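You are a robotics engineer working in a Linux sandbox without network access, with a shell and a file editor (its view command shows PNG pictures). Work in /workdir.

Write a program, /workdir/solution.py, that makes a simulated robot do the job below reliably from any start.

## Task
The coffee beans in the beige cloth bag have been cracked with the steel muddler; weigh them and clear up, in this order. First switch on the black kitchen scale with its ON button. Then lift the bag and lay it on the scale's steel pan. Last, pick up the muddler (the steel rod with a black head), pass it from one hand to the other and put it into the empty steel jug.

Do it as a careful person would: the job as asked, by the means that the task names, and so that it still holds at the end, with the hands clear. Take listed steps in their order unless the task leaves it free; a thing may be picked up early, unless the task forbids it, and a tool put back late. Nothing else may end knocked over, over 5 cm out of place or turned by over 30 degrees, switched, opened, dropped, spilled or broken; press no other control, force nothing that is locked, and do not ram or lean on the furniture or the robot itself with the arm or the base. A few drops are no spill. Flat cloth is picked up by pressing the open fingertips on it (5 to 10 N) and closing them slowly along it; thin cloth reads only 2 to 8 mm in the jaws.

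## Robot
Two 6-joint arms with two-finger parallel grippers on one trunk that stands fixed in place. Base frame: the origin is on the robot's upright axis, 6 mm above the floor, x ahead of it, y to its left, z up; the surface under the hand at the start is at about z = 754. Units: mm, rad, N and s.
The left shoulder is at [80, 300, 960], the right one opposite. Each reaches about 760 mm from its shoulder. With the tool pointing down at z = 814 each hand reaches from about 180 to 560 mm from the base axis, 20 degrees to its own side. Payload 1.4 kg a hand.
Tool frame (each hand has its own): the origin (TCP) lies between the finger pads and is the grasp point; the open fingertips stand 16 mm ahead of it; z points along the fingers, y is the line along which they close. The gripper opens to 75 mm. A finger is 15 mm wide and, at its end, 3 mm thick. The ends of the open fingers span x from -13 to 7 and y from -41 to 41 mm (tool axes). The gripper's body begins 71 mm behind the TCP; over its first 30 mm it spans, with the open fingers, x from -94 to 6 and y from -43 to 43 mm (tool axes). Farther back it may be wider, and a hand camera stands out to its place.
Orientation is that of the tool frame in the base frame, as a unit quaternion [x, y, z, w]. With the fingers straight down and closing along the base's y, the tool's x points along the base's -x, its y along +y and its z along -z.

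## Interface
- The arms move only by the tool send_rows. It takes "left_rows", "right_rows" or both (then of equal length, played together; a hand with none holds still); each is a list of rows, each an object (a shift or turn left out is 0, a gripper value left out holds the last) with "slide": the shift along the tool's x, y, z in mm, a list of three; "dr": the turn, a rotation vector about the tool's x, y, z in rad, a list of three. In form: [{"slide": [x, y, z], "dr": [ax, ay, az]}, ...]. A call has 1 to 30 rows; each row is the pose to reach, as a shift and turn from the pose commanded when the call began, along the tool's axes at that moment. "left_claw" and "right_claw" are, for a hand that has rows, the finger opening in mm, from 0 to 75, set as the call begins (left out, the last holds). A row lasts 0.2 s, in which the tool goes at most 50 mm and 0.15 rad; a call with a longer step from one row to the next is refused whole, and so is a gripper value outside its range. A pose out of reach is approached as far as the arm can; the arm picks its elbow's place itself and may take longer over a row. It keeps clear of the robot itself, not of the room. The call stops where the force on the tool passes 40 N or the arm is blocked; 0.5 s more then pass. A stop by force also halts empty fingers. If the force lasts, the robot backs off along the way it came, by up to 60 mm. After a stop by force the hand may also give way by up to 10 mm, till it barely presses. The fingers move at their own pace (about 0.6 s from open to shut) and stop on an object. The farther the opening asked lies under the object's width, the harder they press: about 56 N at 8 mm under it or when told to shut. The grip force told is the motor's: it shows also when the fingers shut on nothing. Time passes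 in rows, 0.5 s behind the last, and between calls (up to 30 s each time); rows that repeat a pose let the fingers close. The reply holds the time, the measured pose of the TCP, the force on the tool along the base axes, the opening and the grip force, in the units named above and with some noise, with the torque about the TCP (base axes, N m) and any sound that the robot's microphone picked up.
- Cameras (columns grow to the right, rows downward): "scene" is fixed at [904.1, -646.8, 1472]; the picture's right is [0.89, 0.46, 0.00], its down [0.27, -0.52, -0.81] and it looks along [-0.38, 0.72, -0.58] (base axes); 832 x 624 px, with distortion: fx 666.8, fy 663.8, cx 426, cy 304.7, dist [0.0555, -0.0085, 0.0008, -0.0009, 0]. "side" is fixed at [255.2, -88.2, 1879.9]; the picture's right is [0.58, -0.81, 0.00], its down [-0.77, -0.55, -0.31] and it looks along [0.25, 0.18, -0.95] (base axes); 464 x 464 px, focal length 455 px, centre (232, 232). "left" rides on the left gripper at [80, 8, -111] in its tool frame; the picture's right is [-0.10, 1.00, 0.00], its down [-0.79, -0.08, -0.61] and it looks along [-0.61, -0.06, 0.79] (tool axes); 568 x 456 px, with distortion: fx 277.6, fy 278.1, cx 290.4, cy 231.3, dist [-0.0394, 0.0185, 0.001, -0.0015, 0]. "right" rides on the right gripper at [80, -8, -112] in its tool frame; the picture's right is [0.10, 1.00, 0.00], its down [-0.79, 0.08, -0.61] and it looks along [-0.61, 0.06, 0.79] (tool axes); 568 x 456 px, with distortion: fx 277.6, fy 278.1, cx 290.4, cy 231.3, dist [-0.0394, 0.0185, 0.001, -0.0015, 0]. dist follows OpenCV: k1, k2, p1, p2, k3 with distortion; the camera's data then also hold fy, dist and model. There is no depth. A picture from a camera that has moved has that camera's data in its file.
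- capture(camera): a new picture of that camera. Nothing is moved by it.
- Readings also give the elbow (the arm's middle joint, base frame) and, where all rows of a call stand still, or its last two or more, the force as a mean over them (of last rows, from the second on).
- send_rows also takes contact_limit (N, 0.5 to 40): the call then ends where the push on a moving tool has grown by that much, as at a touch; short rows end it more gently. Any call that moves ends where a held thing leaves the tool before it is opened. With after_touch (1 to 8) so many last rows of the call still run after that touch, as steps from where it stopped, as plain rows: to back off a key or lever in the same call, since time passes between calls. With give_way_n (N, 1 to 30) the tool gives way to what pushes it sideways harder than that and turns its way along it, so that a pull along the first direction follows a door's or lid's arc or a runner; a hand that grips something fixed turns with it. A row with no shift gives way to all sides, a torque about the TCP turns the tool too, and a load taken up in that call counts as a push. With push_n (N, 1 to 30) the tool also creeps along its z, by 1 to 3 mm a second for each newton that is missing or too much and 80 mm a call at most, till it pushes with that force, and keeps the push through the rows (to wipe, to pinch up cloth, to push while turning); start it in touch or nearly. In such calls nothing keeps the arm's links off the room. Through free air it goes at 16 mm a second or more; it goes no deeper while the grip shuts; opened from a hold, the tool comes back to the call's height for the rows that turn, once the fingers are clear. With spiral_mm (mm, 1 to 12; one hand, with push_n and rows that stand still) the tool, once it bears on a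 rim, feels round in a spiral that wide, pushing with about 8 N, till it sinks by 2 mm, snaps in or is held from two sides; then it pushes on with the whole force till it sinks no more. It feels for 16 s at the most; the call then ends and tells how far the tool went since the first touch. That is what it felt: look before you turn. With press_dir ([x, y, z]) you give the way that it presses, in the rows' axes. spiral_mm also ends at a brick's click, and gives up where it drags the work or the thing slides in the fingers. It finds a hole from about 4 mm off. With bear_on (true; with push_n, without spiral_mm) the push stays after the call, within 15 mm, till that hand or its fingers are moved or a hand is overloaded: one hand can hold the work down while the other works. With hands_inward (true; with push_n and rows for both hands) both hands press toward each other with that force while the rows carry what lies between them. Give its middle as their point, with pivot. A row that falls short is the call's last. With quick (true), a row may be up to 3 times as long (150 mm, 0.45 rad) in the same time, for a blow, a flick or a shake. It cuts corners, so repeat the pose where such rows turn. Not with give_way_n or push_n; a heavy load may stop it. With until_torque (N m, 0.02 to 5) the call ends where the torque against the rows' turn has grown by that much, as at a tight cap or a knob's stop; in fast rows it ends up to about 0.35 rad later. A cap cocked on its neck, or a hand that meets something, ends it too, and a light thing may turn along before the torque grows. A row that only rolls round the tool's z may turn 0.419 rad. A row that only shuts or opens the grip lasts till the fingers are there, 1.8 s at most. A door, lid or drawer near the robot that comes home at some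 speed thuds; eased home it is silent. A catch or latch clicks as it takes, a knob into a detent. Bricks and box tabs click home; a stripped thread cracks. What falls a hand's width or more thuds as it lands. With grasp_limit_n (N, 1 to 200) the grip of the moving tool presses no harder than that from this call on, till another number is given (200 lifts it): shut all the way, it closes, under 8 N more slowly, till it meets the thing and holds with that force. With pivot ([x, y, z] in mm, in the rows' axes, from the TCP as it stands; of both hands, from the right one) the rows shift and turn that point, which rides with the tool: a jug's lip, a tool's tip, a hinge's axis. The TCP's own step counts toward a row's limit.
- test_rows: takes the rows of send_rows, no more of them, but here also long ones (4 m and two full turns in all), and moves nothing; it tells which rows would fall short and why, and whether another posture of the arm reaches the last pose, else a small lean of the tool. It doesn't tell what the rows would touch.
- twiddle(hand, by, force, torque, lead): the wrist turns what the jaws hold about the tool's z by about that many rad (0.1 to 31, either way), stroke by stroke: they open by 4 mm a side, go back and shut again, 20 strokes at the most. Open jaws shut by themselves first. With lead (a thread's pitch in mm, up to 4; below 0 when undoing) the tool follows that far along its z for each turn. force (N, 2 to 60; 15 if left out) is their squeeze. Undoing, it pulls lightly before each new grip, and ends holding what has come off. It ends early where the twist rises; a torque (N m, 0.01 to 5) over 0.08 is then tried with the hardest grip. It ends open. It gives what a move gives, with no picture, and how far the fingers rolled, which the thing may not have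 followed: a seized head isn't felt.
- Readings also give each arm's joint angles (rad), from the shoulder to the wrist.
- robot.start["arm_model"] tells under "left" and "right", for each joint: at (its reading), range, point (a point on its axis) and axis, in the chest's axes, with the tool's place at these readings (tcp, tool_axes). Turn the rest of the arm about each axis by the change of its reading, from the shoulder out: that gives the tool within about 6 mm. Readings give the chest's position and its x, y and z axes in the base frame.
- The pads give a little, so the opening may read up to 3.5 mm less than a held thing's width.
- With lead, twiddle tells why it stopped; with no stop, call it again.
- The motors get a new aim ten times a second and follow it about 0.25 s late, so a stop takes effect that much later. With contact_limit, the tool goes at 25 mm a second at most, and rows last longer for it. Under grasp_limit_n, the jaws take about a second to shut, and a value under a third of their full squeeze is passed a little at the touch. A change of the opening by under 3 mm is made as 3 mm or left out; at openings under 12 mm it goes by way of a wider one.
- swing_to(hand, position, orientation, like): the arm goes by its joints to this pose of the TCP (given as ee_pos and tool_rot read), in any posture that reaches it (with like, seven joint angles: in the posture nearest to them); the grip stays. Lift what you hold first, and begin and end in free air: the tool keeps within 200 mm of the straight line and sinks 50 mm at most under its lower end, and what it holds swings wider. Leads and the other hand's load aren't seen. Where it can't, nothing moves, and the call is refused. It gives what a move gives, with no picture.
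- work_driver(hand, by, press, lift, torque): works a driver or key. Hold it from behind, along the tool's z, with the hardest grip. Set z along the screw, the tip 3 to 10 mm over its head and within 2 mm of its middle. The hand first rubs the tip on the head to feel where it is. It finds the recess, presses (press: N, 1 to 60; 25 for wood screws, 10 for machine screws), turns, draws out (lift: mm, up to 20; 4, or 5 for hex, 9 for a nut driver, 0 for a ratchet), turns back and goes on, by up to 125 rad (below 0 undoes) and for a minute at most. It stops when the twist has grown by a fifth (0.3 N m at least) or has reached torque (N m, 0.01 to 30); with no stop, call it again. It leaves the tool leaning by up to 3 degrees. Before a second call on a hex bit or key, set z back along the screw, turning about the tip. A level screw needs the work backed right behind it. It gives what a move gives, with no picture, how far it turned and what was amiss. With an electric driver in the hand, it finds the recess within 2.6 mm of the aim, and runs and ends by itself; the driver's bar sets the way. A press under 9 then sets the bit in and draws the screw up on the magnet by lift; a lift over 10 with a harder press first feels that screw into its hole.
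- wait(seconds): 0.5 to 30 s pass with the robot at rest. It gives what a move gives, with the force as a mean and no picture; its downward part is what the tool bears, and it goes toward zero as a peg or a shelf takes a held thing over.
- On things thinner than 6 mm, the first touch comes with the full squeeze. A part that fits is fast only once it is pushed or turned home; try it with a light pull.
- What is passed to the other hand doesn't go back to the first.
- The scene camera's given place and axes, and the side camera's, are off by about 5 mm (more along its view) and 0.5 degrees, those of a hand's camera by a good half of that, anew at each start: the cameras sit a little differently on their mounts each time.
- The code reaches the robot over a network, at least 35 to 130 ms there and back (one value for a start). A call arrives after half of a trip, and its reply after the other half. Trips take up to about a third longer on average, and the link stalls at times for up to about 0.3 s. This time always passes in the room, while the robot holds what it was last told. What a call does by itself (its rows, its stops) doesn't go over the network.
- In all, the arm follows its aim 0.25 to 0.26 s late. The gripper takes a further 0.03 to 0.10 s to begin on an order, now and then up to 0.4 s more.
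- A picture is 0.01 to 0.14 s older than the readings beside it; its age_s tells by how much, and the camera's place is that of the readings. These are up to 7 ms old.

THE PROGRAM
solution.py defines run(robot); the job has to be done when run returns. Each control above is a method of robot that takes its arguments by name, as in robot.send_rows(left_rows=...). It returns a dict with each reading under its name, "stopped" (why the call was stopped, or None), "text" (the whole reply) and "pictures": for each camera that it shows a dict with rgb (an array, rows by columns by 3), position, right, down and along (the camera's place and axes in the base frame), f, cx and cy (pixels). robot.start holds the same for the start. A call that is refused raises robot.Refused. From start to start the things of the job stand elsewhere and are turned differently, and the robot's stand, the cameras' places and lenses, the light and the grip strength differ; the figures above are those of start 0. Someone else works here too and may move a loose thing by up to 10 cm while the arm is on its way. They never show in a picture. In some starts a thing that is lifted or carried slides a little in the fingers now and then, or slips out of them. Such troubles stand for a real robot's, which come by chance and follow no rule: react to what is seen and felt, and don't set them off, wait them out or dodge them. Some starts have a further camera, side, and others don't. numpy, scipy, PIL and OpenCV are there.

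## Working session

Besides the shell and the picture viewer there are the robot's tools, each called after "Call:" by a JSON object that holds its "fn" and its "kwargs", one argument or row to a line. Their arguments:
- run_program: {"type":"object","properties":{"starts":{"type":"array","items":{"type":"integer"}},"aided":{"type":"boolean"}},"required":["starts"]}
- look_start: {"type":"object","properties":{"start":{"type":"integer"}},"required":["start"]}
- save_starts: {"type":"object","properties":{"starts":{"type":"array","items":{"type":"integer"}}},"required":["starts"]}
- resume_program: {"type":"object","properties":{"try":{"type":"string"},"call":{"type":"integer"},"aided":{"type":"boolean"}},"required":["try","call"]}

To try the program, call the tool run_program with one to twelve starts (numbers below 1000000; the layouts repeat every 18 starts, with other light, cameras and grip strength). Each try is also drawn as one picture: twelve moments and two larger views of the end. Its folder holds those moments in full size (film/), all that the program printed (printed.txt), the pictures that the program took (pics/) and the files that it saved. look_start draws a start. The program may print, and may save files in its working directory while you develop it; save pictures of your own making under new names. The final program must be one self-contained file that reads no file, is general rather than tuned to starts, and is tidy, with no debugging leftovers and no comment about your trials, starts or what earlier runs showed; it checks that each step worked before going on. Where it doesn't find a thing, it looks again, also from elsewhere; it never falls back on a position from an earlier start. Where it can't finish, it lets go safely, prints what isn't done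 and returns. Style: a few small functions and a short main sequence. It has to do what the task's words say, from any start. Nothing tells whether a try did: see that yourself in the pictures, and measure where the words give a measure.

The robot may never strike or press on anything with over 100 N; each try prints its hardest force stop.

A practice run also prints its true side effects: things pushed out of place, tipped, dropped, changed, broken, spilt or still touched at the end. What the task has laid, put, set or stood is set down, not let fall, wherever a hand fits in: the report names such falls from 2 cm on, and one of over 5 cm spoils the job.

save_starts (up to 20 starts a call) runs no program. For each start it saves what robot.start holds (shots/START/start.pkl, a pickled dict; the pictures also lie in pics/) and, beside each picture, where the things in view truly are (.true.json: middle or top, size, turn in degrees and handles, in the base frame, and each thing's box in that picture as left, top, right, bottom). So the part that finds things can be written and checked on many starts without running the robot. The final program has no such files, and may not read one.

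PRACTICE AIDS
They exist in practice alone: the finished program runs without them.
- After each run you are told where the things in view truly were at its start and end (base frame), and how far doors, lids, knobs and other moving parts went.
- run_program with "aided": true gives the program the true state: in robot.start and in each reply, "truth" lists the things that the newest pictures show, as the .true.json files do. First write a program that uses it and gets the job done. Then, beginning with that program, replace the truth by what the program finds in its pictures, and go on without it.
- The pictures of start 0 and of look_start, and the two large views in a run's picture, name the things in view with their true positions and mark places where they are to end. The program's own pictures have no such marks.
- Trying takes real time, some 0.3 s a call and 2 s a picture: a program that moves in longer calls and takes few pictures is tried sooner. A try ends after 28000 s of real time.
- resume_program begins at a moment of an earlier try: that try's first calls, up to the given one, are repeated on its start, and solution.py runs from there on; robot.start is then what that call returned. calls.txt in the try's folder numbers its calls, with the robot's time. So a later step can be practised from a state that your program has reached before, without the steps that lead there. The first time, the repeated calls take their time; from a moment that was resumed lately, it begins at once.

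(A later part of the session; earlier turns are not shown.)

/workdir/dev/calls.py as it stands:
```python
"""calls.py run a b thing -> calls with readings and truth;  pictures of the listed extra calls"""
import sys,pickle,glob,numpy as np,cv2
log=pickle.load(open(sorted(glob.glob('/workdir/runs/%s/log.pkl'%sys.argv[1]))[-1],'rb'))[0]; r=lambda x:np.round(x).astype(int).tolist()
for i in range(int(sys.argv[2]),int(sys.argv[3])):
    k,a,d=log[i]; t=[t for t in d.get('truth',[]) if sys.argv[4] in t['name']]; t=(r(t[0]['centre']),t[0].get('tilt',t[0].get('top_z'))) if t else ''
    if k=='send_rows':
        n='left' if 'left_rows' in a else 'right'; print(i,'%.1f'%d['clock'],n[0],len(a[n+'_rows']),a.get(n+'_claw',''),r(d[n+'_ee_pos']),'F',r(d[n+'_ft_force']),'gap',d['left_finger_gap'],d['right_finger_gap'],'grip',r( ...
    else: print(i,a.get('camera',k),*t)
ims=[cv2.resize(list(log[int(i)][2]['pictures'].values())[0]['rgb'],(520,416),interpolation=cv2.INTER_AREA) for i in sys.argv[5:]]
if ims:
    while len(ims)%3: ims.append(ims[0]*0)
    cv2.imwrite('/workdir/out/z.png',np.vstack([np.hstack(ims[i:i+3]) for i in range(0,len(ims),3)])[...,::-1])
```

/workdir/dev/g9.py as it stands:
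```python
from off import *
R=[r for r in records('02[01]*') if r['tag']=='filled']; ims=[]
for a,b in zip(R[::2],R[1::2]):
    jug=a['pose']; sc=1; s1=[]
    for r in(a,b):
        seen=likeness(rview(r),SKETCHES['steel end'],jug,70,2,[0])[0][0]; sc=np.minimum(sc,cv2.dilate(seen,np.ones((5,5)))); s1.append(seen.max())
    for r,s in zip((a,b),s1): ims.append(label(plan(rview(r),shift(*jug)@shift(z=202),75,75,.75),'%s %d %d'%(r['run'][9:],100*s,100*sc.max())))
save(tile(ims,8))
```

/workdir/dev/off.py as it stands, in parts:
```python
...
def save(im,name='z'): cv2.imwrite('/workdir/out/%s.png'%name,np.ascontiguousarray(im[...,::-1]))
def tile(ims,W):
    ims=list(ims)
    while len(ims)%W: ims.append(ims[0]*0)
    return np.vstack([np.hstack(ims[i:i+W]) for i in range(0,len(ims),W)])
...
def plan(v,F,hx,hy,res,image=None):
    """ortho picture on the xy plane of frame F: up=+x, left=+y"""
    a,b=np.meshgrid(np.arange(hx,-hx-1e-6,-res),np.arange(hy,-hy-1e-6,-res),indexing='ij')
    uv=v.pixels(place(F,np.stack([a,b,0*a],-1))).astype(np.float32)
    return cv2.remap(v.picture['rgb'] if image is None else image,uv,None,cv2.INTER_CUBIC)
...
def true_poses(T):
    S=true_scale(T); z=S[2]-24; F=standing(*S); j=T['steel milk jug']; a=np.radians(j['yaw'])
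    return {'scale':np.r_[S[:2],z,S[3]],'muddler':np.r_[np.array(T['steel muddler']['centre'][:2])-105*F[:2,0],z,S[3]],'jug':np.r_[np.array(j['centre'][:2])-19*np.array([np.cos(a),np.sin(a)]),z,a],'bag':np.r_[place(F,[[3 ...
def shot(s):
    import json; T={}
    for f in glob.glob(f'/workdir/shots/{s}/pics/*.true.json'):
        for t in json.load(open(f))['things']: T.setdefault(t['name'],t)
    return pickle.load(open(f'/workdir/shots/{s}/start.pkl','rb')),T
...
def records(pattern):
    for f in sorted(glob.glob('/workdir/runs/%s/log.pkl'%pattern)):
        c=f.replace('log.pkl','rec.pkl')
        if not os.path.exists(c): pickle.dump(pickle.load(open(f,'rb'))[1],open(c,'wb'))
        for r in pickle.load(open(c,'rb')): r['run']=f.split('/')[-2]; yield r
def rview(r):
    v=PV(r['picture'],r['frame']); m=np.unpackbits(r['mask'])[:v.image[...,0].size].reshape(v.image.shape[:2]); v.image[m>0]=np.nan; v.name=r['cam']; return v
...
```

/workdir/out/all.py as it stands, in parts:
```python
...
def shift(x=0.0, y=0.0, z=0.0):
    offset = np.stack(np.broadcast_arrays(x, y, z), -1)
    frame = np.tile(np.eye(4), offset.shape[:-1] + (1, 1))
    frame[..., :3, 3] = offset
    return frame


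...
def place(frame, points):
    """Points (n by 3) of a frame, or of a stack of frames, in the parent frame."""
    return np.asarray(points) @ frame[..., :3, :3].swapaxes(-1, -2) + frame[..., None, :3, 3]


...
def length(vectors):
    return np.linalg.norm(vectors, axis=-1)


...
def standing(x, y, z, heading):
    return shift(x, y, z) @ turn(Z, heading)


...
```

Call:
{"fn": "run_program", "kwargs": {
  "starts": [52,56,60,54,55,57,58,59,61,64,66,67],
  "aided": true
}}

```text
start 52: the program ran to its end; ended at 339 s after 201 calls; force stops 0; side effects: none; picture: runs/022_start52/film.png
truly, at the start (base frame, mm): power button middle [274.0, -199.0, 783.0], slid to -0.0 (shut 0.0, open 1.0); cloth bag middle [750.0, -396.0, 797.0]; scale pan top [314.0, -310.0, 790.0], turned -136.0 degrees; steel muddler middle [207.0, -545.0, 779.0], turned -136.0 degrees; steel milk jug middle [606.0, -56.0, 821.0], turned -169.0 degrees; kitchen scale middle [293.0, -288.0, 778.0], turned -136.0 degrees; tare button middle [205.0, -265.0, 783.0], slid to -0.0 (shut 0.0, open 1.0); clear plastic cup middle [520.0, -627.0, 816.0], turned -116.0 degrees; drawstring middle [748.0, -296.0, 774.0]; round wooden board middle [725.0, -446.0, 779.0], turned -136.0 degrees
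truly, at the end (base frame, mm): power button middle [274.0, -199.0, 783.0], slid to -0.0 (shut 0.0, open 1.0); cloth bag middle [323.0, -314.0, 802.0]; scale pan top [314.0, -310.0, 790.0], turned -136.0 degrees; steel muddler middle [606.0, -45.0, 873.0], turned -113.0 degrees; steel milk jug middle [606.0, -56.0, 821.0], turned -169.0 degrees; kitchen scale middle [293.0, -288.0, 778.0], turned -136.0 degrees; tare button middle [205.0, -265.0, 783.0], slid to -0.0 (shut 0.0, open 1.0); drawstring middle [387.0, -244.0, 776.0]; clear plastic cup middle [520.0, -627.0, 816.0], turned -116.0 degrees; filter lid middle [507.0, -747.0, 988.0], turned -136.0 degrees; coffee drip filter middle [507.0, -747.0, 932.0], turned -136.0 degrees
truly, parts that move: power button slides from 0 (shut) to 1 (open) mm: -0 at the start, -0 to 1.2 on the way, -0 at the end; tare button slides from 0 (shut) to 1 (open) mm: -0 at the start, -0 to -0 on the way, -0 at the end; wire clasp turns from 0 (shut) to 100 (open) degrees: -0 at the start, -0 to -0 on the way, -0 at the end; swing stopper turns from 0 (shut) to 110 (open) degrees: 0 at the start, 0 to 0 on the way, 0 at the end; frother button slides from 0 (shut) to 1 (open) mm: -0 at the start, -0 to -0 on the way, -0 at the end
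Done.

start 56: the program ran to its end; ended at 339 s after 194 calls; force stops 0; side effects: none; picture: runs/022_start56/film.png
truly, at the start (base frame, mm): power button middle [227.0, -178.0, 770.0], slid to -0.0 (shut 0.0, open 1.0); cloth bag middle [695.0, -394.0, 784.0]; scale pan top [263.0, -291.0, 777.0], turned -138.0 degrees; steel muddler middle [147.0, -521.0, 766.0], turned -138.0 degrees; steel milk jug middle [474.0, -133.0, 808.0], turned 8.0 degrees; kitchen scale middle [243.0, -268.0, 765.0], turned -138.0 degrees; tare button middle [156.0, -242.0, 770.0], slid to -0.0 (shut 0.0, open 1.0); drawstring middle [697.0, -294.0, 761.0]; clear plastic cup middle [456.0, -615.0, 803.0], turned -118.0 degrees; round wooden board middle [669.0, -443.0, 766.0], turned -138.0 degrees; filter plate middle [439.0, -735.0, 875.0], turned -138.0 degrees; coffee drip filter middle [439.0, -735.0, 919.0], turned -138.0 degrees; measuring jug middle [431.0, -717.0, 812.0], turned 112.0 degrees; filter lid middle [439.0, -735.0, 975.0], turned -138.0 degrees
truly, at the end (base frame, mm): power button middle [227.0, -178.0, 770.0], slid to -0.0 (shut 0.0, open 1.0); cloth bag middle [265.0, -293.0, 792.0]; scale pan top [263.0, -291.0, 777.0], turned -138.0 degrees; steel muddler middle [439.0, -124.0, 861.0], turned -141.0 degrees; steel milk jug middle [474.0, -133.0, 808.0], turned 8.0 degrees; kitchen scale middle [243.0, -268.0, 765.0], turned -138.0 degrees; drawstring middle [359.0, -300.0, 774.0]; tare button middle [156.0, -242.0, 770.0], slid to -0.0 (shut 0.0, open 1.0); clear plastic cup middle [456.0, -615.0, 803.0], turned -118.0 degrees; filter lid middle [439.0, -735.0, 975.0], turned -138.0 degrees; coffee drip filter middle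 [439.0, -735.0, 919.0], turned -138.0 degrees; filter plate middle [439.0, -735.0, 875.0], turned -138.0 degrees; measuring jug middle [431.0, -717.0, 812.0], turned 112.0 degrees
truly, parts that move: power button slides from 0 (shut) to 1 (open) mm: -0 at the start, -0 to 1.2 on the way, -0 at the end; tare button slides from 0 (shut) to 1 (open) mm: -0 at the start, -0 to -0 on the way, -0 at the end; swing stopper turns from 0 (shut) to 110 (open) degrees: 0 at the start, 0 to 0 on the way, 0 at the end; frother button slides from 0 (shut) to 1 (open) mm: -0 at the start, -0 to -0 on the way, -0 at the end; wire clasp turns from 0 (shut) to 100 (open) degrees: -0 at the start, -0 to -0 on the way, -0 at the end; whisk turns from 0 (shut) to 360 (open) degrees: 0.1 at the start, 0.1 to 0.1 on the way, 0.1 at the end
Done.

start 60: the program ran to its end; ended at 439 s after 259 calls; force stops 0; side effects: none; picture: runs/022_start60/film.png
truly, at the start (base frame, mm): power button middle [279.0, -149.0, 782.0], slid to -0.0 (shut 0.0, open 1.0); cloth bag middle [734.0, -390.0, 796.0]; scale pan top [308.0, -263.0, 789.0], turned -142.0 degrees; steel muddler middle [180.0, -487.0, 778.0], turned -142.0 degrees; steel milk jug middle [426.0, -89.0, 820.0], turned 98.0 degrees; kitchen scale middle [290.0, -239.0, 777.0], turned -142.0 degrees; tare button middle [204.0, -208.0, 782.0], slid to -0.0 (shut 0.0, open 1.0); clear plastic cup middle [484.0, -598.0, 815.0], turned -122.0 degrees; round wooden board middle [705.0, -437.0, 778.0], turned -142.0 degrees; drawstring middle [742.0, -290.0, 773.0]; filter plate middle [459.0, -717.0, 887.0], turned -142.0 degrees; measuring jug middle [453.0, -698.0, 824.0], turned 108.0 degrees;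 coffee drip filter middle [459.0, -717.0, 931.0], turned -142.0 degrees; filter lid middle [459.0, -717.0, 987.0], turned -142.0 degrees
truly, at the end (base frame, mm): cloth bag middle [309.0, -260.0, 804.0]; scale pan top [308.0, -263.0, 789.0], turned -142.0 degrees; steel muddler middle [416.0, -91.0, 874.0], turned -142.0 degrees; steel milk jug middle [426.0, -89.0, 820.0], turned 98.0 degrees; kitchen scale middle [290.0, -239.0, 777.0], turned -142.0 degrees; drawstring middle [242.0, -202.0, 789.0]; tare button middle [204.0, -208.0, 782.0], slid to -0.0 (shut 0.0, open 1.0); clear plastic cup middle [484.0, -598.0, 815.0], turned -122.0 degrees; filter lid middle [459.0, -717.0, 987.0], turned -142.0 degrees; coffee drip filter middle [459.0, -717.0, 931.0], turned -142.0 degrees; filter plate middle [459.0, -717.0, 887.0], turned -142.0 degrees; measuring jug middle [453.0, -698.0, 824.0], turned 108.0 degrees; blue-handled spoon middle [148.0, -804.0, 853.0], turned 38.0 degrees; grey plastic tub middle [31.0, -736.0, 826.0], turned -142.0 degrees
truly, parts that move: power button slides from 0 (shut) to 1 (open) mm: -0 at the start, -0 to 1.2 on the way, -0 at the end; tare button slides from 0 (shut) to 1 (open) mm: -0 at the start, -0 to -0 on the way, -0 at the end; wire clasp turns from 0 (shut) to 100 (open) degrees: -0 at the start, -0 to -0 on the way, -0 at the end; swing stopper turns from 0 (shut) to 110 (open) degrees: 0 at the start, 0 to 0 on the way, 0 at the end; whisk turns from 0 (shut) to 360 (open) degrees: 0.1 at the start, 0.1 to 0.1 on the way, 0.1 at the end
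put_away: the other hand missed the muddler
Done.

start 54: the program ran to its end; ended at 1102 s after 485 calls; force stops 0; side effects: none; picture: runs/022_start54/film.png
truly, at the start (base frame, mm): power button middle [351.0, 51.0, 771.0], slid to -0.0 (shut 0.0, open 1.0); cloth bag middle [816.0, 273.0, 785.0]; scale pan top [460.0, 6.0, 778.0], turned -88.0 degrees; steel muddler middle [563.0, -230.0, 767.0], turned -88.0 degrees; steel milk jug middle [484.0, 242.0, 809.0], turned -28.0 degrees; tare button middle [354.0, -45.0, 771.0], slid to -0.0 (shut 0.0, open 1.0); kitchen scale middle [430.0, 5.0, 766.0], turned -88.0 degrees; grey plastic tub middle [676.0, -499.0, 815.0], turned -88.0 degrees; drawstring middle [740.0, 339.0, 762.0]; dish rack middle [719.0, -562.0, 827.0], turned -88.0 degrees; long steel spoon middle [781.0, -482.0, 822.0], turned -88.0 degrees; blue-handled spoon middle [800.0, -444.0, 842.0], turned 92.0 degrees; steel drain tray middle [721.0, -576.0, 762.0], turned -88.0 degrees
truly, at the end (base frame, mm): power button middle [351.0, 51.0, 771.0], slid to -0.0 (shut 0.0, open 1.0); cloth bag middle [460.0, 6.0, 796.0]; scale pan top [460.0, 6.0, 778.0], turned -88.0 degrees; steel muddler middle [443.0, 264.0, 863.0], turned -157.0 degrees; steel milk jug middle [484.0, 242.0, 809.0], turned -28.0 degrees; tall glass middle [346.0, -738.0, 829.0], turned -88.0 degrees; tare button middle [354.0, -45.0, 771.0], slid to -0.0 (shut 0.0, open 1.0); drawstring middle [381.0, 42.0, 781.0]
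truly, parts that move: power button slides from 0 (shut) to 1 (open) mm: -0 at the start, -0 to 1.2 on the way, -0 at the end; tare button slides from 0 (shut) to 1 (open) mm: -0 at the start, -0 to -0 on the way, -0 at the end; wire clasp turns from 0 (shut) to 100 (open) degrees: -0 at the start, -0 to -0 on the way, -0 at the end; swing stopper turns from 0 (shut) to 110 (open) degrees: 0 at the start, 0 to 0 on the way, 0 at the end; whisk turns from 0 (shut) to 360 (open) degrees: 0.1 at the start, 0.1 to 0.1 on the way, 0.1 at the end; frother button slides from 0 (shut) to 1 (open) mm: -0 at the start, -0 to -0 on the way, -0 at the end; kettle lid turns from 0 (shut) to 82 (open) degrees: -0 at the start, -0 to -0 on the way, -0 at the end; kettle switch turns from 0 (shut) to 14 (open) degrees: 0 at the start, 0 to 0 on the way, 0 at the end
put_away: the muddler is not to be seen in the jug
put_away: the muddler is not to be seen
put_away: the muddler is not to be seen
put_away: the muddler is not to be seen
put_away: the muddler is not to be seen
put_away: the muddler is not to be seen
Not done: pass the muddler over and put it into the jug

start 55: the program ran to its end; ended at 346 s after 209 calls; force stops 0; side effects: none; picture: runs/022_start55/film.png
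truly, at the start (base frame, mm): power button middle [274.0, -172.0, 767.0], slid to -0.0 (shut 0.0, open 1.0); cloth bag middle [740.0, 47.0, 781.0]; scale pan top [383.0, -217.0, 775.0], turned -88.0 degrees; steel muddler middle [484.0, -454.0, 763.0], turned -88.0 degrees; steel milk jug middle [360.0, 173.0, 806.0], turned -161.0 degrees; kitchen scale middle [353.0, -218.0, 763.0], turned -88.0 degrees; tare button middle [276.0, -268.0, 767.0], slid to -0.0 (shut 0.0, open 1.0); milk frother middle [694.0, 358.0, 773.0], turned -66.0 degrees; frother button middle [709.0, 360.0, 786.0], slid to -0.0 (shut 0.0, open 1.0); drawstring middle [665.0, 113.0, 758.0]; clear plastic cup middle [756.0, -278.0, 800.0], turned -68.0 degrees; phone middle [726.0, 443.0, 788.0], turned -38.0 degrees; brown pot lid middle [697.0, 590.0, 817.0], turned -48.0 degrees; small brown pot middle [700.0, 600.0, 790.0], turned -88.0 degrees; sealed cup sleeve middle [777.0, 507.0, 933.0], turned -88.0 degrees; steel saucer middle [700.0, 586.0, 764.0], turned -88.0 degrees
truly, at the end (base frame, mm): power button middle [274.0, -172.0, 767.0], slid to -0.0 (shut 0.0, open 1.0); cloth bag middle [384.0, -216.0, 791.0]; scale pan top [383.0, -217.0, 775.0], turned -88.0 degrees; steel muddler middle [358.0, 188.0, 860.0], turned -90.0 degrees; steel milk jug middle [360.0, 173.0, 806.0], turned -161.0 degrees; tare button middle [276.0, -268.0, 767.0], slid to -0.0 (shut 0.0, open 1.0); kitchen scale middle [353.0, -218.0, 763.0], turned -88.0 degrees; drawstring middle [377.0, -125.0, 762.0]
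truly, parts that move: power button slides from 0 (shut) to 1 (open) mm: -0 at the start, -0 to 1.2 on the way, -0 at the end; tare button slides from 0 (shut) to 1 (open) mm: -0 at the start, -0 to -0 on the way, -0 at the end; frother button slides from 0 (shut) to 1 (open) mm: -0 at the start, -0 to -0 on the way, -0 at the end; swing stopper turns from 0 (shut) to 110 (open) degrees: 0 at the start, 0 to 0 on the way, 0 at the end; wire clasp turns from 0 (shut) to 100 (open) degrees: -0 at the start, -0 to -0 on the way, -0 at the end
Done.

start 57: the program ran to its end; ended at 325 s after 204 calls; force stops 0; side effects: none; picture: runs/022_start57/film.png
truly, at the start (base frame, mm): power button middle [281.0, 32.0, 777.0], slid to -0.0 (shut 0.0, open 1.0); cloth bag middle [741.0, 264.0, 791.0]; scale pan top [391.0, -10.0, 785.0], turned -87.0 degrees; steel muddler middle [499.0, -245.0, 773.0], turned -87.0 degrees; steel milk jug middle [393.0, 161.0, 816.0], turned 139.0 degrees; tare button middle [286.0, -64.0, 777.0], slid to -0.0 (shut 0.0, open 1.0); drawstring middle [663.0, 328.0, 768.0]; grey plastic tub middle [617.0, -511.0, 821.0], turned -87.0 degrees; kitchen scale middle [361.0, -12.0, 773.0], turned -87.0 degrees; long steel spoon middle [722.0, -491.0, 829.0], turned -87.0 degrees; blue-handled spoon middle [740.0, -453.0, 848.0], turned 93.0 degrees; dish rack middle [662.0, -573.0, 833.0], turned -87.0 degrees; round wooden board middle [762.0, 213.0, 773.0], turned -87.0 degrees; milk frother middle [685.0, 573.0, 783.0], turned -64.0 degrees; steel drain tray middle [664.0, -587.0, 769.0], turned -87.0 degrees; green plastic spoon middle [769.0, -448.0, 837.0], turned 93.0 degrees
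truly, at the end (base frame, mm): power button middle [281.0, 32.0, 777.0], slid to -0.0 (shut 0.0, open 1.0); cloth bag middle [389.0, 2.0, 802.0]; scale pan top [391.0, -10.0, 785.0], turned -87.0 degrees; steel muddler middle [387.0, 155.0, 870.0], turned -105.0 degrees; steel milk jug middle [393.0, 161.0, 816.0], turned 139.0 degrees; tall glass middle [292.0, -757.0, 836.0], turned -87.0 degrees; tare button middle [286.0, -64.0, 777.0], slid to -0.0 (shut 0.0, open 1.0); drawstring middle [307.0, 30.0, 786.0]; grey plastic tub middle [617.0, -511.0, 821.0], turned -87.0 degrees
truly, parts that move: power button slides from 0 (shut) to 1 (open) mm: -0 at the start, -0 to 1.2 on the way, -0 at the end; tare button slides from 0 (shut) to 1 (open) mm: -0 at the start, -0 to -0 on the way, -0 at the end; wire clasp turns from 0 (shut) to 100 (open) degrees: -0 at the start, -0 to -0 on the way, -0 at the end; swing stopper turns from 0 (shut) to 110 (open) degrees: 0 at the start, 0 to 0 on the way, 0 at the end; frother button slides from 0 (shut) to 1 (open) mm: -0 at the start, -0 to -0 on the way, -0 at the end; whisk turns from 0 (shut) to 360 (open) degrees: 0.1 at the start, 0.1 to 0.1 on the way, 0.1 at the end
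Done.

start 58: the program ran to its end; ended at 305 s after 192 calls; force stops 0; side effects: none; picture: runs/022_start58/film.png
truly, at the start (base frame, mm): power button middle [320.0, 23.0, 779.0], slid to -0.0 (shut 0.0, open 1.0); cloth bag middle [812.0, 178.0, 793.0]; scale pan top [423.0, -36.0, 786.0], turned -96.0 degrees; steel muddler middle [491.0, -285.0, 775.0], turned -96.0 degrees; steel milk jug middle [363.0, 161.0, 817.0], turned -87.0 degrees; tare button middle [310.0, -72.0, 779.0], slid to -0.0 (shut 0.0, open 1.0); kitchen scale middle [393.0, -33.0, 774.0], turned -96.0 degrees; grey plastic tub middle [564.0, -567.0, 823.0], turned -96.0 degrees; drawstring middle [746.0, 253.0, 770.0]; long steel spoon middle [671.0, -565.0, 830.0], turned -96.0 degrees; blue-handled spoon middle [695.0, -530.0, 850.0], turned 84.0 degrees; dish rack middle [598.0, -636.0, 835.0], turned -96.0 degrees; green plastic spoon middle [724.0, -530.0, 839.0], turned 84.0 degrees; steel drain tray middle [598.0, -650.0, 770.0], turned -96.0 degrees; clear plastic cup middle [784.0, -147.0, 812.0], turned -76.0 degrees
truly, at the end (base frame, mm): power button middle [320.0, 23.0, 779.0], slid to -0.0 (shut 0.0, open 1.0); cloth bag middle [417.0, -45.0, 802.0]; scale pan top [423.0, -36.0, 786.0], turned -96.0 degrees; steel muddler middle [343.0, 188.0, 872.0], turned -99.0 degrees; steel milk jug middle [363.0, 161.0, 817.0], turned -87.0 degrees; tall glass middle [204.0, -757.0, 837.0], turned -96.0 degrees; tare button middle [310.0, -72.0, 779.0], slid to -0.0 (shut 0.0, open 1.0); grey plastic tub middle [564.0, -567.0, 823.0], turned -96.0 degrees; drawstring middle [392.0, 19.0, 792.0]
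truly, parts that move: power button slides from 0 (shut) to 1 (open) mm: -0 at the start, -0 to 1.2 on the way, -0 at the end; tare button slides from 0 (shut) to 1 (open) mm: -0 at the start, -0 to -0 on the way, -0 at the end; frother button slides from 0 (shut) to 1 (open) mm: -0 at the start, -0 to -0 on the way, -0 at the end; wire clasp turns from 0 (shut) to 100 (open) degrees: -0 at the start, -0 to -0 on the way, -0 at the end; swing stopper turns from 0 (shut) to 110 (open) degrees: 0 at the start, 0 to 0 on the way, 0 at the end; whisk turns from 0 (shut) to 360 (open) degrees: 0.1 at the start, 0.1 to 0.1 on the way, 0.1 at the end
Done.

start 59: the program ran to its end; ended at 328 s after 195 calls; force stops 0; side effects: none; picture: runs/022_start59/film.png
truly, at the start (base frame, mm): power button middle [306.0, 13.0, 772.0], slid to -0.0 (shut 0.0, open 1.0); cloth bag middle [795.0, 176.0, 786.0]; scale pan top [409.0, -44.0, 780.0], turned -95.0 degrees; steel muddler middle [482.0, -292.0, 768.0], turned -95.0 degrees; steel milk jug middle [421.0, 146.0, 811.0], turned 65.0 degrees; tare button middle [297.0, -82.0, 772.0], slid to -0.0 (shut 0.0, open 1.0); kitchen scale middle [380.0, -42.0, 768.0], turned -95.0 degrees; grey plastic tub middle [560.0, -572.0, 816.0], turned -95.0 degrees; drawstring middle [728.0, 251.0, 763.0]; long steel spoon middle [666.0, -569.0, 824.0], turned -95.0 degrees; blue-handled spoon middle [690.0, -534.0, 843.0], turned 85.0 degrees; dish rack middle [595.0, -641.0, 828.0], turned -95.0 degrees; clear plastic cup middle [772.0, -149.0, 805.0], turned -75.0 degrees; green plastic spoon middle [719.0, -533.0, 832.0], turned 85.0 degrees; steel drain tray middle [596.0, -655.0, 764.0], turned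 -95.0 degrees; milk frother middle [786.0, 490.0, 778.0], turned -73.0 degrees
truly, at the end (base frame, mm): power button middle [306.0, 13.0, 772.0], slid to -0.0 (shut 0.0, open 1.0); cloth bag middle [409.0, -39.0, 797.0]; scale pan top [409.0, -44.0, 780.0], turned -95.0 degrees; steel muddler middle [394.0, 137.0, 865.0], turned -104.0 degrees; steel milk jug middle [421.0, 146.0, 811.0], turned 65.0 degrees; tare button middle [297.0, -82.0, 772.0], slid to -0.0 (shut 0.0, open 1.0); grey plastic tub middle [560.0, -572.0, 816.0], turned -95.0 degrees; tall glass middle [203.0, -768.0, 831.0], turned -95.0 degrees
truly, parts that move: power button slides from 0 (shut) to 1 (open) mm: -0 at the start, -0 to 1.2 on the way, -0 at the end; tare button slides from 0 (shut) to 1 (open) mm: -0 at the start, -0 to -0 on the way, -0 at the end; wire clasp turns from 0 (shut) to 100 (open) degrees: -0 at the start, -0 to -0 on the way, -0 at the end; swing stopper turns from 0 (shut) to 110 (open) degrees: 0 at the start, 0 to 0 on the way, 0 at the end
Done.

start 61: the program ran to its end; ended at 301 s after 189 calls; force stops 0; side effects: none; picture: runs/022_start61/film.png
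truly, at the start (base frame, mm): power button middle [335.0, 29.0, 771.0], slid to -0.0 (shut 0.0, open 1.0); cloth bag middle [820.0, 204.0, 785.0]; scale pan top [440.0, -26.0, 778.0], turned -94.0 degrees; steel muddler middle [518.0, -272.0, 767.0], turned -94.0 degrees; steel milk jug middle [372.0, 179.0, 809.0], turned -20.0 degrees; tare button middle [329.0, -67.0, 771.0], slid to -0.0 (shut 0.0, open 1.0); kitchen scale middle [410.0, -24.0, 766.0], turned -94.0 degrees; grey plastic tub middle [603.0, -550.0, 815.0], turned -94.0 degrees; drawstring middle [751.0, 277.0, 762.0]; long steel spoon middle [709.0, -544.0, 822.0], turned -94.0 degrees; blue-handled spoon middle [732.0, -508.0, 842.0], turned 86.0 degrees; dish rack middle [640.0, -618.0, 827.0], turned -94.0 degrees; steel drain tray middle [641.0, -632.0, 762.0], turned -94.0 degrees; green plastic spoon middle [761.0, -507.0, 831.0], turned 86.0 degrees
truly, at the end (base frame, mm): power button middle [335.0, 29.0, 771.0], slid to -0.0 (shut 0.0, open 1.0); cloth bag middle [439.0, -26.0, 793.0]; scale pan top [440.0, -26.0, 778.0], turned -94.0 degrees; steel muddler middle [329.0, 194.0, 864.0], turned -105.0 degrees; steel milk jug middle [372.0, 179.0, 809.0], turned -20.0 degrees; tall glass middle [251.0, -755.0, 829.0], turned -94.0 degrees; tare button middle [329.0, -67.0, 771.0], slid to -0.0 (shut 0.0, open 1.0); grey plastic tub middle [603.0, -550.0, 815.0], turned -94.0 degrees; drawstring middle [361.0, 23.0, 779.0]
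truly, parts that move: power button slides from 0 (shut) to 1 (open) mm: -0 at the start, -0 to 1.2 on the way, -0 at the end; tare button slides from 0 (shut) to 1 (open) mm: -0 at the start, -0 to -0 on the way, -0 at the end; frother button slides from 0 (shut) to 1 (open) mm: -0 at the start, -0 to -0 on the way, -0 at the end; wire clasp turns from 0 (shut) to 100 (open) degrees: -0 at the start, -0 to -0 on the way, -0 at the end; swing stopper turns from 0 (shut) to 110 (open) degrees: 0 at the start, 0 to 0 on the way, 0 at the end; whisk turns from 0 (shut) to 360 (open) degrees: 0.1 at the start, 0.1 to 0.1 on the way, 0.1 at the end
Done.

start 64: the program ran to its end; ended at 329 s after 195 calls; force stops 0; side effects: none; picture: runs/022_start64/film.png
truly, at the start (base frame, mm): power button middle [301.0, 114.0, 777.0], slid to -0.0 (shut 0.0, open 1.0); cloth bag middle [780.0, 304.0, 791.0]; scale pan top [407.0, 62.0, 784.0], turned -92.0 degrees; steel muddler middle [494.0, -181.0, 773.0], turned -92.0 degrees; steel milk jug middle [486.0, 213.0, 815.0], turned 6.0 degrees; grey plastic tub middle [587.0, -456.0, 821.0], turned -92.0 degrees; kitchen scale middle [377.0, 64.0, 772.0], turned -92.0 degrees; tare button middle [297.0, 18.0, 777.0], slid to -0.0 (shut 0.0, open 1.0); dish rack middle [625.0, -523.0, 833.0], turned -92.0 degrees; long steel spoon middle [693.0, -447.0, 828.0], turned -92.0 degrees; blue-handled spoon middle [714.0, -411.0, 848.0], turned 88.0 degrees; drawstring middle [709.0, 375.0, 768.0]; steel drain tray middle [627.0, -537.0, 768.0], turned -92.0 degrees; green plastic spoon middle [743.0, -408.0, 837.0], turned 88.0 degrees; tall glass middle [241.0, -672.0, 835.0], turned -92.0 degrees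; long steel spoon middle [669.0, -600.0, 771.0], turned -127.0 degrees
truly, at the end (base frame, mm): power button middle [301.0, 114.0, 777.0], slid to -0.0 (shut 0.0, open 1.0); cloth bag middle [408.0, 70.0, 799.0]; scale pan top [407.0, 62.0, 784.0], turned -92.0 degrees; steel muddler middle [441.0, 208.0, 869.0], turned -98.0 degrees; steel milk jug middle [486.0, 213.0, 815.0], turned 7.0 degrees; tall glass middle [241.0, -672.0, 835.0], turned -92.0 degrees; drawstring middle [329.0, 110.0, 785.0]; grey plastic tub middle [587.0, -456.0, 821.0], turned -92.0 degrees; kitchen scale middle [377.0, 64.0, 772.0], turned -92.0 degrees; dish rack middle [625.0, -523.0, 833.0], turned -92.0 degrees; tare button middle [297.0, 18.0, 777.0], slid to -0.0 (shut 0.0, open 1.0)
truly, parts that move: power button slides from 0 (shut) to 1 (open) mm: -0 at the start, -0 to 1.2 on the way, -0 at the end; tare button slides from 0 (shut) to 1 (open) mm: -0 at the start, -0 to -0 on the way, -0 at the end; wire clasp turns from 0 (shut) to 100 (open) degrees: -0 at the start, -0 to -0 on the way, -0 at the end; swing stopper turns from 0 (shut) to 110 (open) degrees: 0 at the start, 0 to 0 on the way, 0 at the end; whisk turns from 0 (shut) to 360 (open) degrees: 0.1 at the start, 0.1 to 0.1 on the way, 0.1 at the end
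Done.

start 66: the program ran to its end; ended at 329 s after 213 calls; force stops 0; side effects: none; picture: runs/022_start66/film.png
truly, at the start (base frame, mm): power button middle [316.0, 120.0, 767.0], slid to -0.0 (shut 0.0, open 1.0); cloth bag middle [794.0, 312.0, 781.0]; scale pan top [422.0, 69.0, 774.0], turned -92.0 degrees; steel muddler middle [510.0, -174.0, 763.0], turned -92.0 degrees; steel milk jug middle [453.0, 311.0, 805.0], turned 29.0 degrees; kitchen scale middle [392.0, 70.0, 762.0], turned -92.0 degrees; grey plastic tub middle [605.0, -449.0, 811.0], turned -92.0 degrees; tare button middle [313.0, 24.0, 767.0], slid to -0.0 (shut 0.0, open 1.0); dish rack middle [644.0, -515.0, 823.0], turned -92.0 degrees; long steel spoon middle [710.0, -439.0, 818.0], turned -92.0 degrees; blue-handled spoon middle [732.0, -402.0, 838.0], turned 88.0 degrees; drawstring middle [723.0, 383.0, 758.0]; steel drain tray middle [645.0, -529.0, 758.0], turned -92.0 degrees; long steel spoon middle [688.0, -592.0, 760.0], turned -127.0 degrees; round wooden board middle [811.0, 259.0, 763.0], turned -92.0 degrees
truly, at the end (base frame, mm): power button middle [316.0, 120.0, 767.0], slid to -0.0 (shut 0.0, open 1.0); cloth bag middle [419.0, 70.0, 792.0]; scale pan top [422.0, 69.0, 774.0], turned -92.0 degrees; steel muddler middle [415.0, 301.0, 860.0], turned -74.0 degrees; steel milk jug middle [453.0, 310.0, 805.0], turned 29.0 degrees; tall glass middle [260.0, -666.0, 825.0], turned -92.0 degrees; drawstring middle [343.0, 111.0, 775.0]; grey plastic tub middle [605.0, -449.0, 811.0], turned -92.0 degrees; kitchen scale middle [392.0, 70.0, 762.0], turned -92.0 degrees; tare button middle [313.0, 24.0, 767.0], slid to -0.0 (shut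 0.0, open 1.0)
truly, parts that move: power button slides from 0 (shut) to 1 (open) mm: -0 at the start, -0 to 1.2 on the way, -0 at the end; tare button slides from 0 (shut) to 1 (open) mm: -0 at the start, -0 to -0 on the way, -0 at the end; wire clasp turns from 0 (shut) to 100 (open) degrees: -0 at the start, -0 to -0 on the way, -0 at the end; swing stopper turns from 0 (shut) to 110 (open) degrees: 0 at the start, 0 to 0 on the way, 0 at the end; whisk turns from 0 (shut) to 360 (open) degrees: 0.1 at the start, 0.1 to 0.1 on the way, 0.1 at the end
Done.

start 67: the program ran to its end; ended at 343 s after 213 calls; force stops 0; side effects: none; picture: runs/022_start67/film.png
truly, at the start (base frame, mm): power button middle [343.0, 112.0, 786.0], slid to -0.0 (shut 0.0, open 1.0); cloth bag middle [790.0, 368.0, 800.0]; scale pan top [456.0, 76.0, 794.0], turned -84.0 degrees; steel muddler middle [576.0, -153.0, 782.0], turned -84.0 degrees; steel milk jug middle [457.0, 418.0, 825.0], turned -48.0 degrees; kitchen scale middle [426.0, 72.0, 782.0], turned -84.0 degrees; tare button middle [353.0, 16.0, 786.0], slid to -0.0 (shut 0.0, open 1.0); grey plastic tub middle [707.0, -412.0, 830.0], turned -84.0 degrees; drawstring middle [710.0, 428.0, 777.0]; dish rack middle [755.0, -472.0, 842.0], turned -84.0 degrees; long steel spoon middle [811.0, -388.0, 838.0], turned -84.0 degrees; steel drain tray middle [759.0, -486.0, 778.0], turned -84.0 degrees; blue-handled spoon middle [827.0, -349.0, 857.0], turned 96.0 degrees; round wooden board middle [815.0, 318.0, 782.0], turned -84.0 degrees
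truly, at the end (base frame, mm): power button middle [343.0, 112.0, 786.0], slid to -0.0 (shut 0.0, open 1.0); cloth bag middle [449.0, 73.0, 811.0]; scale pan top [456.0, 76.0, 794.0], turned -84.0 degrees; steel muddler middle [425.0, 425.0, 879.0], turned -54.0 degrees; steel milk jug middle [457.0, 418.0, 825.0], turned -48.0 degrees; tall glass middle [396.0, -675.0, 845.0], turned -84.0 degrees; drawstring middle [361.0, 98.0, 795.0]; kitchen scale middle [426.0, 72.0, 782.0], turned -84.0 degrees
truly, parts that move: power button slides from 0 (shut) to 1 (open) mm: -0 at the start, -0 to 1.2 on the way, -0 at the end; tare button slides from 0 (shut) to 1 (open) mm: -0 at the start, -0 to -0 on the way, -0 at the end; frother button slides from 0 (shut) to 1 (open) mm: -0 at the start, -0 to -0 on the way, -0 at the end; wire clasp turns from 0 (shut) to 100 (open) degrees: -0 at the start, -0 to -0 on the way, -0 at the end; swing stopper turns from 0 (shut) to 110 (open) degrees: 0 at the start, 0 to 0 on the way, 0 at the end
Done.
```

```bash
cd /workdir/dev; export OMP_NUM_THREADS=1; cat inhand.py; python3 inhand.py '022*'; grep -n -A14 "pick " ../runs/022_start60/notes.txt | cut -c1-220 | head -50; sed -i "s/'02\[01\]\*'/'022*'/" g9.py; python3 g9.py
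```

```text
"""muddler's true middle and tilt in the holder's tool frame, call by call (changes only)"""
from off import *
for f in sorted(glob.glob('/workdir/runs/%s/log.pkl'%sys.argv[1])):
    log,recs=pickle.load(open(f,'rb')); rig=Rig(Fake(log[0][2])); rig.errors=recs[-1]['errors']; out=[]; last=None
    for i,(k,a,d) in enumerate(log):
        if k!='send_rows': continue
        rig.reply=d; T={t['name']:t for t in d.get('truth',[])}; H=[a for a in rig.arms.values() if 15<a.read('finger_gap')<30 and a.read('grip_force')>25]
        if len(H)==1 and 'steel muddler' in T:
            p=place(np.linalg.inv(H[0].tool()),[T['steel muddler']['centre']])[0]
            if length(p)<150 and (last is None or length(p-last)>3.5): out.append('%d%s%s'%(i,H[0].name[0],np.round(p).astype(int))); last=p
    for r in recs:
        if r['tag']=='over' or (r['tag']=='offer' and r['cam']=='scene'): out.append(r['tag']+str(np.round(place(r['pose'],[[105,0,0]])[0]-r['truth']['steel muddler']['centre']).astype(int))+'%d/%d'%(np.degrees(np.arccos(r['pose'][2,0])),r['truth']['steel muddler']['tilt']))
    print(f.split('/')[-2],' '.join(' '.join(out).split()))
022_start52 150r[-33 0 8] 153r[-36 -3 9] 170l[54 2 35] offer[-3 -2 -5]28/28 over[ 0 0 -4]11/12
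022_start54 169r[ 55 1 -18] 184r[ 52 1 -16] 187l[11 0 43] 198l[14 -1 42] offer[ 15 -28 -13]67/112 over[ 8 -2 -32]12/169
022_start55 151r[-37 1 16] 176l[17 2 64] 179l[18 -1 67] offer[ 0 -3 0]46/47 over[ 1 2 -1]13/13
022_start56 137r[-28 0 -1] 139r[-25 -2 6] 162l[54 -1 55] offer[ 0 -6 3]12/21 over[-1 -2 1]12/12
022_start57 150r[-37 2 17] 172l[18 -2 62] offer[ 3 1 -6]35/36 over[ 3 2 -5]11/12
022_start58 147r[-39 0 17] 148r[-39 0 21] 150r[-37 -1 18] 163l[18 1 64] 166l[21 -1 63] offer[-1 -2 -3]34/38 over[ 3 1 -3]13/11
022_start59 141r[-41 1 18] 144r[-36 -2 16] 164l[14 0 65] offer[ 0 0 -3]35/35 over[-1 1 -2]12/12
022_start60 156r[-4 0 3] 158r[-7 -1 7] 169r[-3 -1 6] 178r[-7 1 4] 180r[-3 0 4] 205r[-34 1 9] 207r[-32 -2 13] 224l[32 1 61] 236l[34 -2 61] offer[ 1 4 23]20/7 offer[-1 -4 2]33/36 over[-1 0 1]12/12
022_start61 143r[-40 0 18] 144r[-37 0 23] 145r[-35 -1 19] 160l[17 0 65] 163l[22 -1 65] offer[-2 -2 -2]35/39 over[ 4 0 -1]13/9
022_start64 150r[-42 2 16] 166l[18 2 62] offer[ 3 -3 -5]35/35 over[ 1 1 -6]12/12
022_start66 154r[-42 0 16] 156r[-40 -4 14] 159r[-40 -1 17] 176l[16 2 63] offer[ 1 -1 -4]35/34 over[ 1 1 -5]13/13
022_start67 158r[-38 0 20] 162r[-36 0 18] 179l[34 0 59] offer[ 1 -1 -3]37/38 over[-3 1 -2]12/13
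89:156 pick True [[-0.94, -0.0, 0.35, 73.95], [-0.0, 1.0, 0.0, -0.11], [-0.35, 0.0, -0.94, 31.54]] 20.6
90-156 plan 2.57 41 [-1.0, 0.51, 1.81, 1.15, 0.05, -0.07]
91-157 meet 0.52 -1.57 6.1 1.13 [300.0, -140.0, 945.57] 0.94
92-157 carry 305.13
93-176 plan 0.34 3191 [-0.75, 0.39, 2.06, 0.88, 0.32, -1.01]
94-177 carry 287.26
95-182 TROUBLE the other hand missed the muddler
96-182 plan 0.87 3466 [-0.92, -0.21, 1.73, 1.43, 0.04, 0.38]
97-184 measure muddler right 0.95 [61.63, -529.41, 765.57, 0.22]
98-185 plan 0.88 3343 [-0.96, 0.58, 0.72, 1.48, -0.07, 1.37]
99-187 measure jug left 0.75 [428.53, -109.39, 765.57, 1.69]
100-188 plan 0.89 3466 [-1.0, -0.27, 1.77, 1.44, 0.04, 0.37]
101-190 measure muddler right 0.94 [61.17, -529.88, 765.57, 0.22]
102-191 plan 0.19 560 [-1.19, 0.13, 2.3, 0.65, -0.12, -1.49]
103-193 hover muddler scene 0.53 [4.83, 5.89, -0.0, -0.06]
--
109:205 pick True [[-0.98, 0.0, -0.18, 73.8], [0.0, 1.0, 0.0, -1.08], [0.18, -0.0, -0.98, -9.9]] 21.2
110-205 plan 0.16 0 [-1.19, 0.04, 2.27, 0.77, -0.12, -1.48]
111-206 meet 0.52 -1.57 2.84 46.16 [300.0, -140.0, 895.57] 0.84
112-206 carry 262.57
113-223 take [[-0.5, 0.87, 0.01, 85.3], [0.01, 0.01, -1.0, -3.59], [-0.87, -0.5, -0.01, 151.65]] 23.2
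114-226 plan 0.13 616 [-0.84, 0.48, 1.28, 0.62, -0.0, 0.06]
115-226 carry 342.34
116-229 hover jug scene 0.39 [9.25, -5.46, -0.0, -1.51]
117-230 hover jug side 0.47 [-1.62, 5.6, 0.0, -0.11]
118-231 hover jug left 0.34 [109.0, -132.54, 0.0, 4.4]
119-232 hover jug right 0.28 [-101.43, -126.05, 0.0, 2.72]
120-245 hover jug scene 0.42 [12.14, -7.26, 0.0, -1.48]
121-246 hover jug side 0.56 [-2.08, 6.31, -0.0, -0.12]
122-247 hover jug left 0.48 [-0.3, 0.39, -0.0, 3.28]
123-248 hover jug right 0.28 [-101.26, -126.94, -0.0, 2.71]
```

View /workdir/out/z.png

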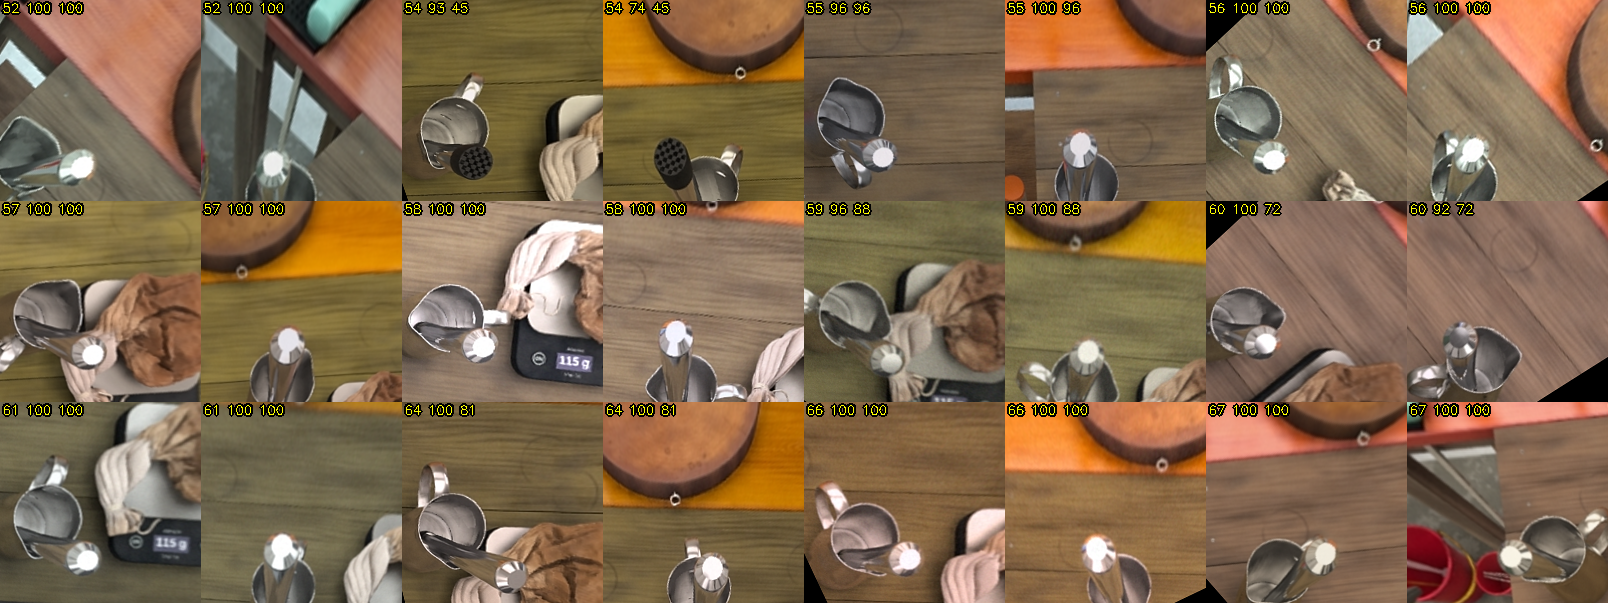

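```bash
cd /workdir/dev; export OMP_NUM_THREADS=1; grep -B22 -A8 "pick " ../runs/022_start54/notes.txt | grep -v "hover" | cut -c1-200; grep "muddler" ../runs/022_start54/notes.txt | head -14 | cut -c1-250; grep "muddler" ../runs/022_start60/notes.txt | head -12| cut -c1-250; python3 calls.py 022_start60 148 160 'steel muddler'; cat > g10.py <<'EOF'
from off import *
ims=[]
for run in sorted(glob.glob('/workdir/runs/022*')):
    run=run.split('/')[-1]; o=[]
    for r in records(run):
        if r['tag']=='measure' and r['name']=='muddler' and r['score']>.72 and all(h is None or 1 for h in r['held'].values()):
            try: t=true_poses(shot(int(run[9:])%18)[1])['muddler']
            except: continue
            e=place(np.linalg.inv(standing(*t)),[r['pose'][:3]])[0]
            if length(e)<60: o.append('%s%.2f%s'%(r['cam'][0],r['score'],np.round(e[:2]).astype(int)))
            if 15<length(e[:2])<60: v=rview(r); ims+= [r['picture']['rgb'],cv2.resize(plan(v,standing(*r['pose'])@shift(105,0,14),140,174,.6),(568,456))]
    print(run,*o)
save(tile(ims[:6],3))
EOF
python3 g10.py
```

```text
136 beyond [4.97, 4.71, 4.43]
137 plan 1.54 3250 [-0.63, 0.4, 1.06, 1.3, 0.02, -0.48]
139 measure bag left 1.0 [469.34, -30.67, 783.12, 0.0]
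139 off pan [-6.89, 11.68, -29.0]
140 plan 1.05 3226 [0.27, 0.29, 1.37, 1.11, 0.06, -0.94]
142 measure muddler right 0.78 [703.95, -223.61, 754.12, 3.19]
143 plan 0.68 3343 [-0.31, -0.01, 1.54, 1.24, -0.06, 1.31]
145 measure jug left 0.83 [468.74, 250.9, 754.12, 5.82]
146 plan 1.05 3226 [0.26, 0.33, 1.31, 1.12, 0.06, -0.94]
148 measure muddler right 0.76 [704.76, -223.29, 754.12, 3.19]
149 plan 0.68 656 [0.15, 1.14, 0.68, 0.87, 0.06, 0.04]
169 pick True [[0.91, 0.0, -0.42, -73.68], [0.0, -1.0, 0.0, -0.47], [-0.42, -0.0, -0.91, 41.5]] 23.0
169 plan 0.31 31 [0.15, 1.1, 0.65, 0.95, 0.06, 0.04]
170 meet 0.26 -0.87 3.84 19.6 [510.0, -70.0, 884.12] 0.39
170 carry 175.99
186 take [[-0.28, 0.73, 0.62, 52.09], [0.0, 0.65, -0.76, -1.77], [-0.96, -0.22, -0.19, 174.84]] 21.6
189 plan 0.21 74 [-0.12, 0.12, 1.67, 0.81, 0.04, 0.15]
189 carry 341.24
40 hints muddler [1.0, 447.85, -230.87] [0.99, 683.88, -231.85] [0.98, 457.68, -248.91] [0.9, 761.48, -203.7] [1.0, 684.64, -234.68] [1.0, 445.61, -230.67] [1.0, 451.93, -252.21] [1.0, 456.23, -210.33]
42 measure muddler right 0.76 [692.08, -210.55, 754.09, 3.27]
142 measure muddler right 0.78 [703.95, -223.61, 754.12, 3.19]
148 measure muddler right 0.76 [704.76, -223.29, 754.12, 3.19]
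151 hover muddler scene 0.74 [-8.06, -7.4, -0.0, -0.03]
152 hover muddler side 0.64 [-20.26, 7.65, -0.0, 0.03]
153 hover muddler left 0.24 [115.79, 52.47, -0.0, -2.07]
154 hover muddler right 0.42 [112.08, 39.49, 0.0, 0.2]
164 hover muddler scene 0.62 [-2.27, -3.72, -0.0, -0.01]
165 hover muddler side 0.51 [-120.64, 5.31, 0.0, 1.67]
166 hover muddler left 0.24 [117.68, 52.24, 0.0, -2.06]
167 hover muddler right 0.34 [109.23, -6.81, -0.0, -0.1]
219 TROUBLE the muddler is not to be seen in the jug
221 measure muddler left 0.38 [377.02, 74.81, 754.12, 2.15]
47 hints muddler [0.99, 104.43, -404.44] [0.94, 131.52, -392.27] [0.89, 324.17, -630.02] [0.87, 243.8, -619.59] [0.69, 468.53, -224.51] [0.67, 409.83, 67.0] [0.66, 434.96, -231.3] [0.66, 136.73, -837.51]
49 measure muddler right 0.78 [105.28, -417.49, 765.75, 5.47]
135 measure muddler right 0.98 [107.9, -407.13, 765.57, 5.42]
141 measure muddler right 0.77 [136.71, -414.38, 765.57, 5.27]
144 hover muddler scene 0.7 [-29.32, 7.88, -0.0, 0.15]
145 hover muddler side 0.5 [108.89, -130.82, 0.0, -2.83]
147 hover muddler right 0.62 [-28.31, -0.24, -0.0, 0.19]
151 hover muddler scene 0.53 [77.19, 126.61, 0.0, -3.41]
152 hover muddler side 0.5 [-86.03, 61.38, 0.0, 0.17]
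154 hover muddler right 0.27 [-96.33, 110.43, 0.0, 0.07]
182 TROUBLE the other hand missed the muddler
184 measure muddler right 0.95 [61.63, -529.41, 765.57, 0.22]
148 254.2 r 8  [168, -487, 826] F [0, 1, 2] gap 75.1 72.2 grip 0 [180, -487, 778] 90
149 255.1 r 1  [167, -486, 822] F [0, 2, 2] gap 75.1 72.2 grip 0 [180, -487, 778] 90
150 256.5 r 4  [167, -486, 787] F [0, 0, 3] gap 75.1 72.2 grip 0 [180, -487, 778] 90
151 scene [180, -487, 778] 90
152 side [180, -487, 778] 90
153 left [180, -487, 778] 90
154 right [180, -487, 778] 90
155 260.3 r 2  [167, -486, 781] F [0, 0, 2] gap 75.1 72.2 grip 0 [180, -487, 778] 90
156 261.6 r 1 0 [167, -486, 781] F [0, -1, 2] gap 75.1 20.6 grip 60 [181, -485, 778] 90
157 265.4 r 16  [161, -521, 890] F [1, -2, -4] gap 75.1 20.6 grip 60 [175, -522, 884] 73
158 272.6 r 30  [258, -304, 1062] F [-2, 0, -4] gap 75.1 20.6 grip 60 [265, -299, 1063] 32
159 276.6 r 17  [304, -138, 944] F [3, 0, 1] gap 75.1 20.6 grip 60 [302, -138, 940] 8
022_start52 r0.97[-4  1] r0.97[-4  1] r0.97[-5  2]
022_start54
022_start55 r1.00[-2 -2] r1.00[-3 -2] r1.00[-3 -3]
022_start56 r1.00[-2  5] r1.00[-2  5] r1.00[-2  4]
022_start57 r1.00[-6 -3] r1.00[-6 -4] r1.00[-6 -4]
022_start58 r1.00[-6 -3] r1.00[-6 -2] r1.00[-6 -3]
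022_start59 r1.00[-6 -2] r1.00[-7 -1] r1.00[-7 -1]
022_start60 r0.78[  4 -15] r0.98[-2 -7] r0.77[21 11]
022_start61 r0.98[-7  3] r1.00[-4 -3] r1.00[-7 -2]
022_start64 r0.99[-8 -2] r1.00[-6 -3] r1.00[-6 -3]
022_start66 r1.00[-7 -1] r0.99[-8  0] r0.98[-8  0]
022_start67 r0.98[-5  2] r0.99[-5 -4] r0.99[-6 -4]
```

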